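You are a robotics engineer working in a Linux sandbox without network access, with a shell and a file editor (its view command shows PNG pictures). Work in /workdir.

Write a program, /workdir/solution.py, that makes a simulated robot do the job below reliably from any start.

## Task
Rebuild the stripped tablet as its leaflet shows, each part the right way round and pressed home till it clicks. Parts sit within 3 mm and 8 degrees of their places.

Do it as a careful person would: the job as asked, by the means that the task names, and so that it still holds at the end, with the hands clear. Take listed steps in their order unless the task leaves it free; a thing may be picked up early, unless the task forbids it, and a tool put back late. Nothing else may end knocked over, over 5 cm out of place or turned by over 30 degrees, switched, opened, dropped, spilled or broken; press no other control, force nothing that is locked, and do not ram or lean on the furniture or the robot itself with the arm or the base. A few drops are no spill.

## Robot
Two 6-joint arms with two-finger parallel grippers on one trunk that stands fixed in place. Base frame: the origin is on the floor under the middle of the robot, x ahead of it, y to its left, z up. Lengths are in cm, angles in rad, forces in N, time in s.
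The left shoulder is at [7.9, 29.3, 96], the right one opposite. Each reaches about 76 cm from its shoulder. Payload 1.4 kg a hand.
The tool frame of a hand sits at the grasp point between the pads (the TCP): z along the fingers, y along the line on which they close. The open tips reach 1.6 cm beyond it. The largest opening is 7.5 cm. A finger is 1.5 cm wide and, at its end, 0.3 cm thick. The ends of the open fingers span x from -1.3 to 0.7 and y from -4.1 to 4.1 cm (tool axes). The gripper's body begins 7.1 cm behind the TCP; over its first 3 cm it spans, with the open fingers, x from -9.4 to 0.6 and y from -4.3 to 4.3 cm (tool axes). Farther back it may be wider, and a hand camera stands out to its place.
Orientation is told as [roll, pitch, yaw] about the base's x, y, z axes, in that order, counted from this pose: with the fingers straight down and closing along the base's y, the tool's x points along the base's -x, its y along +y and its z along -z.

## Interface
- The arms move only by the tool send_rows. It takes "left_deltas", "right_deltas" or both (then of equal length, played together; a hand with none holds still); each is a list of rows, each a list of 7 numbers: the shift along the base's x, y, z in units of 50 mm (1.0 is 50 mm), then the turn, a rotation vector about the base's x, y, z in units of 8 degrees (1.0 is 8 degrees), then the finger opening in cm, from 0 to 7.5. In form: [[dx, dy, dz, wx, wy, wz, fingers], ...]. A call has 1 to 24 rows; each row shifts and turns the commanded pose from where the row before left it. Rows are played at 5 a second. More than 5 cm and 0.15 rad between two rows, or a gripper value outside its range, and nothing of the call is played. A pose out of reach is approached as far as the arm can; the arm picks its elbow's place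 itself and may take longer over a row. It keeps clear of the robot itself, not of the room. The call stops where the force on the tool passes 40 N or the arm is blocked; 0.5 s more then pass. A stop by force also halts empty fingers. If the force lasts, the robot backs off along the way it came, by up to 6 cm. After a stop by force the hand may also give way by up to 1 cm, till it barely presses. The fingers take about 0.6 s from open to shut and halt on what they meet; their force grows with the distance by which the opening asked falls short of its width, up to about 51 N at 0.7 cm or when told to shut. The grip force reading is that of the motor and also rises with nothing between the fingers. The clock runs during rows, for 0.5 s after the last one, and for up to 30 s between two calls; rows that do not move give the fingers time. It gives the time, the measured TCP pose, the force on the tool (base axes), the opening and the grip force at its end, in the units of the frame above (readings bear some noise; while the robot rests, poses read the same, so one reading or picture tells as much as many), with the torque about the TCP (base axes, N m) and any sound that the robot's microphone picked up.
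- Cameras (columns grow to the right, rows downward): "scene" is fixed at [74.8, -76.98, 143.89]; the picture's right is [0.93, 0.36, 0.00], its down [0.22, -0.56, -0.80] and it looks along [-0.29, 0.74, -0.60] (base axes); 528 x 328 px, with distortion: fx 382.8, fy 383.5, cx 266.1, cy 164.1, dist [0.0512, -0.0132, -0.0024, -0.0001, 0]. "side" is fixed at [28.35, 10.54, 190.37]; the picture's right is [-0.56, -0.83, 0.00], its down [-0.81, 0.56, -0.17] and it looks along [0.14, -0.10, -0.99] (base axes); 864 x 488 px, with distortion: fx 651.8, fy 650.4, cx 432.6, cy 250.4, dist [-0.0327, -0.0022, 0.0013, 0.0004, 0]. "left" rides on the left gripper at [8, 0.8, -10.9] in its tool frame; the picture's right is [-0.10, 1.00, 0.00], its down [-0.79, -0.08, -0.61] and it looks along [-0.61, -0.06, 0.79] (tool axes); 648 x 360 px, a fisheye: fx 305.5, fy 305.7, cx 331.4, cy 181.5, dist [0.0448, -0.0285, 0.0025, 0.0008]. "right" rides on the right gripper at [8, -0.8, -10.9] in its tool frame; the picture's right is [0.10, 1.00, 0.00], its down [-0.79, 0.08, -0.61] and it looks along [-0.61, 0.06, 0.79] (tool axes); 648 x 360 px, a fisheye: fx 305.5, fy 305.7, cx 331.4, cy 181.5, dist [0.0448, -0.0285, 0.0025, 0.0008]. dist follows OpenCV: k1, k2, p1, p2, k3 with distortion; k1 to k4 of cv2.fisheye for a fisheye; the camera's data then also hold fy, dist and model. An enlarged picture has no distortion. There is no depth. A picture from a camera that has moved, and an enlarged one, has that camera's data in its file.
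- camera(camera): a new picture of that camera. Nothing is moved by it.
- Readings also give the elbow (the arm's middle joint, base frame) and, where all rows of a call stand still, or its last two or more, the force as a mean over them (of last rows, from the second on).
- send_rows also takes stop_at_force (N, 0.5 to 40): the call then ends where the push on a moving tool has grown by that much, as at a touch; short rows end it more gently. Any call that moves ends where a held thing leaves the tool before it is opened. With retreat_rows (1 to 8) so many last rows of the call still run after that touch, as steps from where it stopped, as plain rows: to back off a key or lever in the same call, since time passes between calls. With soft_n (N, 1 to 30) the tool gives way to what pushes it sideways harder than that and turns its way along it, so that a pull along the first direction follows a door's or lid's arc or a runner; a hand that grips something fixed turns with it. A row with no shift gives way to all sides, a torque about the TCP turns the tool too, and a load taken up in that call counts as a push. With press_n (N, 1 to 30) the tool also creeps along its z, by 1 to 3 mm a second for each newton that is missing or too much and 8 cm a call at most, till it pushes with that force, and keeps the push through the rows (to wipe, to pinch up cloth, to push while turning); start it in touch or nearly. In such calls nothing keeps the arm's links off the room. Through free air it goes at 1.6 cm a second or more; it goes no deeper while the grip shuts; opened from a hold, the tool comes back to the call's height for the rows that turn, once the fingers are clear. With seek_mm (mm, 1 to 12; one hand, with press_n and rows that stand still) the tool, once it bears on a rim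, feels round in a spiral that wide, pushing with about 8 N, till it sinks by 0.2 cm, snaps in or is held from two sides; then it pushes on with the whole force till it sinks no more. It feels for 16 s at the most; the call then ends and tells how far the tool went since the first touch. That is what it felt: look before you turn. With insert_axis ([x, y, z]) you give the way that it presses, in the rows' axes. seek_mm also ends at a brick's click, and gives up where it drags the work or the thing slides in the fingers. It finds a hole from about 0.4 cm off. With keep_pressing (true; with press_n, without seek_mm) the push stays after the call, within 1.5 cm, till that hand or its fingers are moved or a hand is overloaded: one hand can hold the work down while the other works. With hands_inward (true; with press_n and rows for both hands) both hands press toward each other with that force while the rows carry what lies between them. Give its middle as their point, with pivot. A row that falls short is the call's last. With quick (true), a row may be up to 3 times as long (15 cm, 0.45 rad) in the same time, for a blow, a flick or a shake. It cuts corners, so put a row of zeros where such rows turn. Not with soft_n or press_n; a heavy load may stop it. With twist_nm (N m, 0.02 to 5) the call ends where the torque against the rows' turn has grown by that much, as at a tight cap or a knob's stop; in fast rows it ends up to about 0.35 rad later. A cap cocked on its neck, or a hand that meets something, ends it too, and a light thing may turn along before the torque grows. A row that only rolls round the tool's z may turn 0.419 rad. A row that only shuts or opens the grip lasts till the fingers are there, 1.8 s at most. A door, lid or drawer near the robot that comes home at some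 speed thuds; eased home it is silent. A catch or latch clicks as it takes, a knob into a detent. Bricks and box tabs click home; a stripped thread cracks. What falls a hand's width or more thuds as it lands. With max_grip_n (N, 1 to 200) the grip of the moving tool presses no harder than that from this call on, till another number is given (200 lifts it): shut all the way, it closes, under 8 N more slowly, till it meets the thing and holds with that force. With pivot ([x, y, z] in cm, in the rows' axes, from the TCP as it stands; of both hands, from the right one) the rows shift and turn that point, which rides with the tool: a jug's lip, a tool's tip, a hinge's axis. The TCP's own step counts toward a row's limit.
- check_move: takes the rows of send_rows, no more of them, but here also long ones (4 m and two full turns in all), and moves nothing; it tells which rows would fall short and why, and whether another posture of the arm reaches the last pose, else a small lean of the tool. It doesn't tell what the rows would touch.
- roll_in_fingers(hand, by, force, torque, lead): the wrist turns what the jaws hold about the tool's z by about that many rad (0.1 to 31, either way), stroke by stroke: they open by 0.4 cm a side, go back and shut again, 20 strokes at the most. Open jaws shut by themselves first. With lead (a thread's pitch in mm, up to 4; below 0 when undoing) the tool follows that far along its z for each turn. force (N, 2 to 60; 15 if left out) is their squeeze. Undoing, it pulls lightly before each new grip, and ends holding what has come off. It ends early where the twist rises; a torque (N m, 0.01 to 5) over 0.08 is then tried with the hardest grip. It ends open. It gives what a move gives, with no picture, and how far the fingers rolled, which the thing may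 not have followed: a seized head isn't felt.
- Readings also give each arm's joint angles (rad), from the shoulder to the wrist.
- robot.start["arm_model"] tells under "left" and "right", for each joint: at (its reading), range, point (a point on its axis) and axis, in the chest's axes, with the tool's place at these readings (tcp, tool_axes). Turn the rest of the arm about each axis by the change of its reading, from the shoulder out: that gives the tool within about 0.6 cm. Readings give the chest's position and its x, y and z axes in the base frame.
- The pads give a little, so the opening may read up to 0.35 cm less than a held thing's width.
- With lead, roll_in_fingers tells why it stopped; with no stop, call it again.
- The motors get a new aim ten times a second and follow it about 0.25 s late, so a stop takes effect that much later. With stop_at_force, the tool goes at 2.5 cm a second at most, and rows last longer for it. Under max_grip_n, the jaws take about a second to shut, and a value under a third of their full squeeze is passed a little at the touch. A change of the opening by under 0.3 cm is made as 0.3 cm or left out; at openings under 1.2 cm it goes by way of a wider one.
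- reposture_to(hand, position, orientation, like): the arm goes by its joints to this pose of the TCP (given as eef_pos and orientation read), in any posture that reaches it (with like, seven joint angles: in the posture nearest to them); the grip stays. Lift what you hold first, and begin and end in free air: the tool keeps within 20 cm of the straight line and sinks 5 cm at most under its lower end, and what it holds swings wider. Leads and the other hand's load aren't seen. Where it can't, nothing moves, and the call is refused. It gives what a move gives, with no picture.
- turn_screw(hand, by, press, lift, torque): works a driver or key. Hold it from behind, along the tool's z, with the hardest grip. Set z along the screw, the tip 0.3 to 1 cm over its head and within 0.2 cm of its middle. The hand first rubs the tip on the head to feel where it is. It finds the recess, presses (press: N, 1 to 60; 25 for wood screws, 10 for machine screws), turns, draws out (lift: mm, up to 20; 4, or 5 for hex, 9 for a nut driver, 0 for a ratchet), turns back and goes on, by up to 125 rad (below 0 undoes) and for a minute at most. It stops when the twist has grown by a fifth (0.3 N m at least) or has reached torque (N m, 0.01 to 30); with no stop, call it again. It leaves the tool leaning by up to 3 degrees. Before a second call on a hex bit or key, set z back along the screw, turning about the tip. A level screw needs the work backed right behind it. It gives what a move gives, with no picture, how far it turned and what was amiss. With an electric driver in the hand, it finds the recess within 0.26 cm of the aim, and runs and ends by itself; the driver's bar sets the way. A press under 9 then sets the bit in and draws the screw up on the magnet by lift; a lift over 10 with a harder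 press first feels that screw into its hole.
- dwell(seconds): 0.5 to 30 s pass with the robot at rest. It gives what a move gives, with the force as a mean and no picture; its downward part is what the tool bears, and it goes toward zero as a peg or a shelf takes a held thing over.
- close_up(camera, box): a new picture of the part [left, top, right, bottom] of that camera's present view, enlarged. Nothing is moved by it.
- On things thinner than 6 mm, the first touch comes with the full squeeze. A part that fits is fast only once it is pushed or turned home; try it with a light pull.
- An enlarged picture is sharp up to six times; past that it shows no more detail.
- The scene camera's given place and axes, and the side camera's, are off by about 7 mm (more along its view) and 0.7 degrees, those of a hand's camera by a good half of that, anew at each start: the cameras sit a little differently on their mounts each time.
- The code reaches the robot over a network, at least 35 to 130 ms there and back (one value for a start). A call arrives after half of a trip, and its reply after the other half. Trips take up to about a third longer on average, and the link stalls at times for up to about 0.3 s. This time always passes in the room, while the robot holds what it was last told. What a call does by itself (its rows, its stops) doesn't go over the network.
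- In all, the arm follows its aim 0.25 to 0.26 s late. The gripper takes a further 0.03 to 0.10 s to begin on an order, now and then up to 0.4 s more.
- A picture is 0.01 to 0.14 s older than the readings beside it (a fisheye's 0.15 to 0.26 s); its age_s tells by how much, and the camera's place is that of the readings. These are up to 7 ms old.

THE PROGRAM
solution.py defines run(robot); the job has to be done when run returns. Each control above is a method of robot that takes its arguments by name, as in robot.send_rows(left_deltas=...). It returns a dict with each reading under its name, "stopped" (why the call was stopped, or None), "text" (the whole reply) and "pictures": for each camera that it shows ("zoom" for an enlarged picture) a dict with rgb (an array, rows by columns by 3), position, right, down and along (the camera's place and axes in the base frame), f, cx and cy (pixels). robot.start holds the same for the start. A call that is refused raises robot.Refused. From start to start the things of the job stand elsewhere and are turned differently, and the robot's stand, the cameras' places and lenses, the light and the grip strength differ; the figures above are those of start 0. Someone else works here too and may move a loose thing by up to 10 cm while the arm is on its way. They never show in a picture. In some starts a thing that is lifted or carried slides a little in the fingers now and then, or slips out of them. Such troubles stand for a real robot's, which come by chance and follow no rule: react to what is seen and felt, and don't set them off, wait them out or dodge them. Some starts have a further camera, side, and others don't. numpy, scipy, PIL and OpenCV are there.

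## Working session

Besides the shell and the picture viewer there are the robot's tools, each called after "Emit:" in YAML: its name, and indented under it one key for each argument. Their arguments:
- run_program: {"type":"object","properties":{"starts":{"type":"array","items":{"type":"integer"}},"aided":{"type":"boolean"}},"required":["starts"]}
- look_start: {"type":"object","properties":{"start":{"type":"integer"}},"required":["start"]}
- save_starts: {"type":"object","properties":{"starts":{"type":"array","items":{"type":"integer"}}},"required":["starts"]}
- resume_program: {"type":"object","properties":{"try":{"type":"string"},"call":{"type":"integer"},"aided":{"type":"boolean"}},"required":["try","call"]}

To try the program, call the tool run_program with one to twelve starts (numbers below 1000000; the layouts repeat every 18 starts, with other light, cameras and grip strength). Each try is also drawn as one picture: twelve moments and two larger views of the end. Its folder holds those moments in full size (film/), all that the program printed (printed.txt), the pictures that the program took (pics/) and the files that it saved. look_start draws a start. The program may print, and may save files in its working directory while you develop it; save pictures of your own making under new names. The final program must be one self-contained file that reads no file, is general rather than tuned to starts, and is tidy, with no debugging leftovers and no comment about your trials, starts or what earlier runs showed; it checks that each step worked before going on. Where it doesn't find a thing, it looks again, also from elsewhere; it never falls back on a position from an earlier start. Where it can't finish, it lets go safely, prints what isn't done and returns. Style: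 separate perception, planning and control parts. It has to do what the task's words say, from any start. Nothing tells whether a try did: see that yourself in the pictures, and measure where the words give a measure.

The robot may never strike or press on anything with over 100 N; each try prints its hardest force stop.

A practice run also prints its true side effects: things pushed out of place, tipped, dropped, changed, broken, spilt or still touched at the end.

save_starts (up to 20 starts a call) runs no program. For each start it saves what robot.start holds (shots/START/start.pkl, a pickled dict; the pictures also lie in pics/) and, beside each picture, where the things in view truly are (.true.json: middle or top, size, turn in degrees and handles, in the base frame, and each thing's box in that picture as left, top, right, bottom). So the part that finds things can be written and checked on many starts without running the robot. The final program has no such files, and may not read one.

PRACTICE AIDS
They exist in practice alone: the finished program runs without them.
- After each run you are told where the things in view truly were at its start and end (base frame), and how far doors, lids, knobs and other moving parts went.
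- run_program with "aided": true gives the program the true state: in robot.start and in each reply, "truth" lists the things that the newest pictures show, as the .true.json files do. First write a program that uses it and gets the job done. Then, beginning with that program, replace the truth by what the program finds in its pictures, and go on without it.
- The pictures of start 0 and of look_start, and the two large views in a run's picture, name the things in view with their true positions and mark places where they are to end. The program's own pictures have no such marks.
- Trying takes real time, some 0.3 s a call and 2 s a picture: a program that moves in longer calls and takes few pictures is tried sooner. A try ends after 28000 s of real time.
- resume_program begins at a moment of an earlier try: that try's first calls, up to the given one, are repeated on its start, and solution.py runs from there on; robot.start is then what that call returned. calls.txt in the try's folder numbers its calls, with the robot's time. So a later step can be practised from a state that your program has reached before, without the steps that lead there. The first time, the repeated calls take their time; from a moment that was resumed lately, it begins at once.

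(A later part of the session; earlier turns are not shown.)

View /workdir/v/a.png

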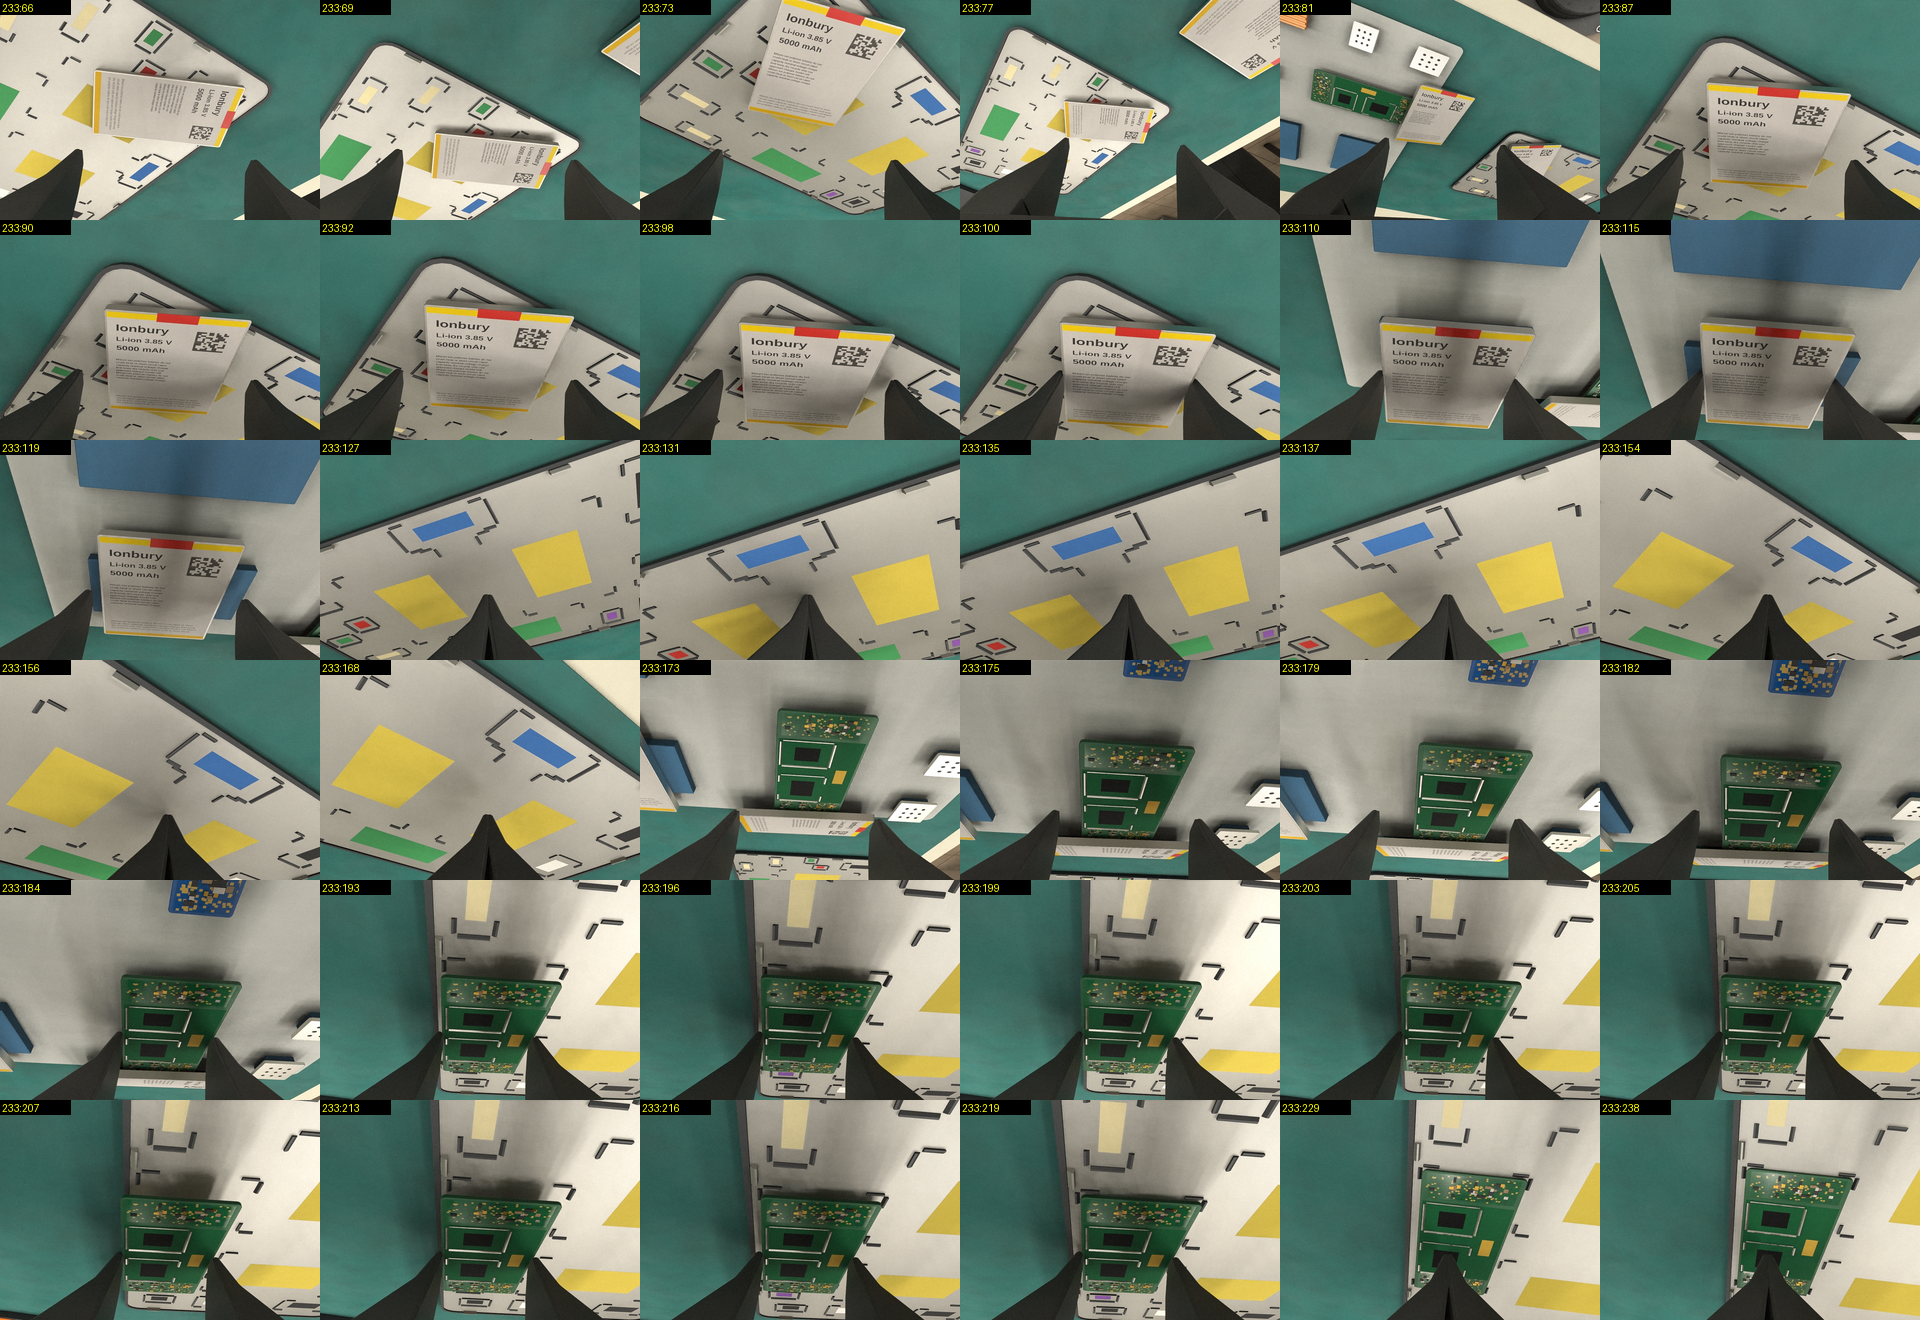

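```bash
cd /workdir; python -c "
from PIL import Image
print(Image.open('runs/058_start241/film.png').size)"; find runs/058_start241 -type f | grep -v "pics/\|film/"; ls runs/058_start241/pics | grep -c true; grep -n "STROKES =" solution.py
```

```text
(1280, 1000)
runs/058_start241/calls.txt
runs/058_start241/solution.py
runs/058_start241/printed.txt
runs/058_start241/film.png
0
2396:STROKES = 12, 18, 24, 30, 36    # the ever firmer pushes that take a part home
```

View /workdir/runs/058_start241/film.png

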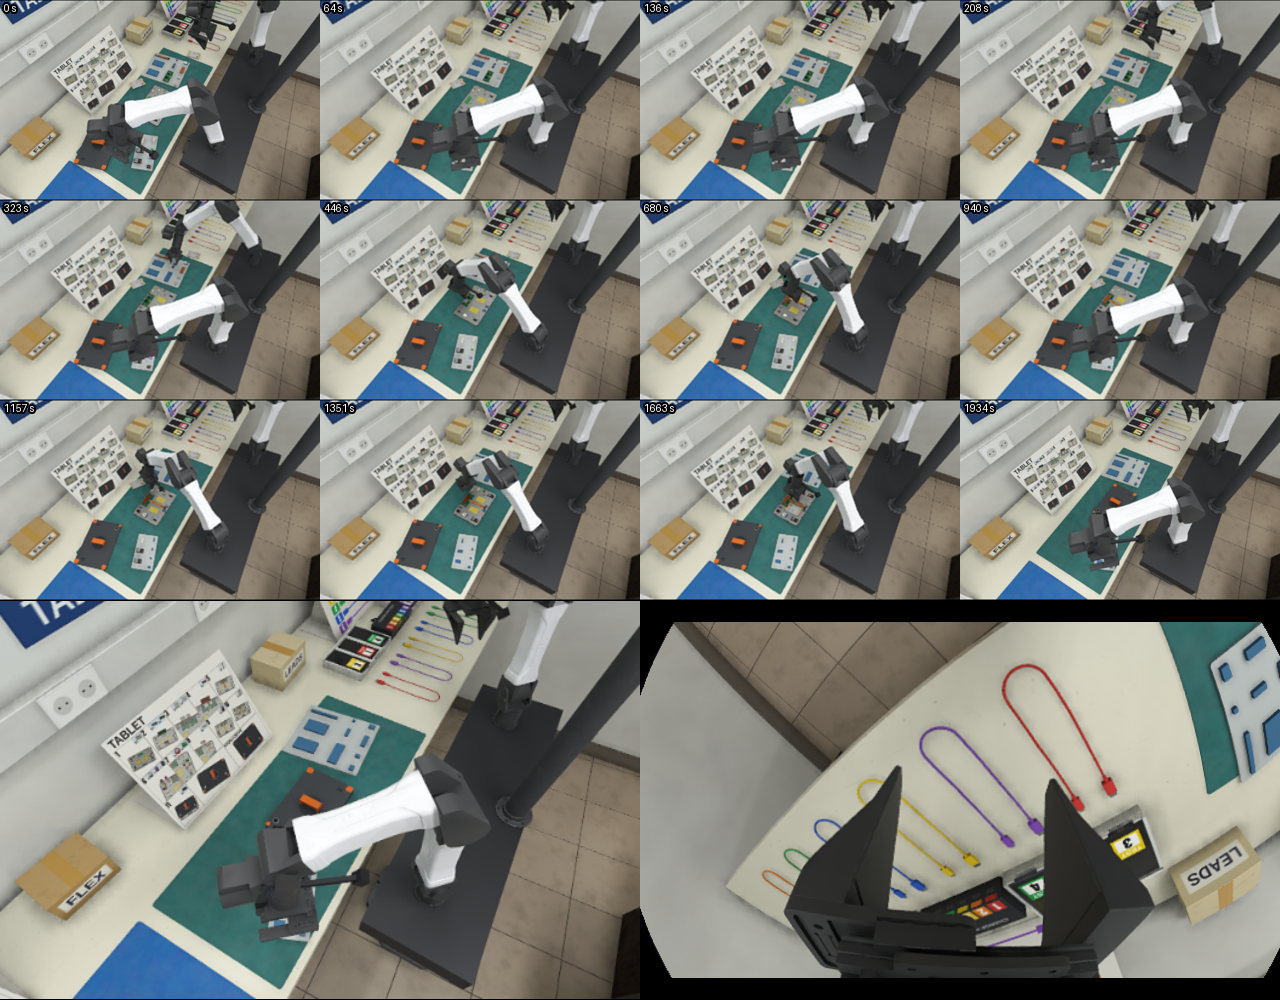

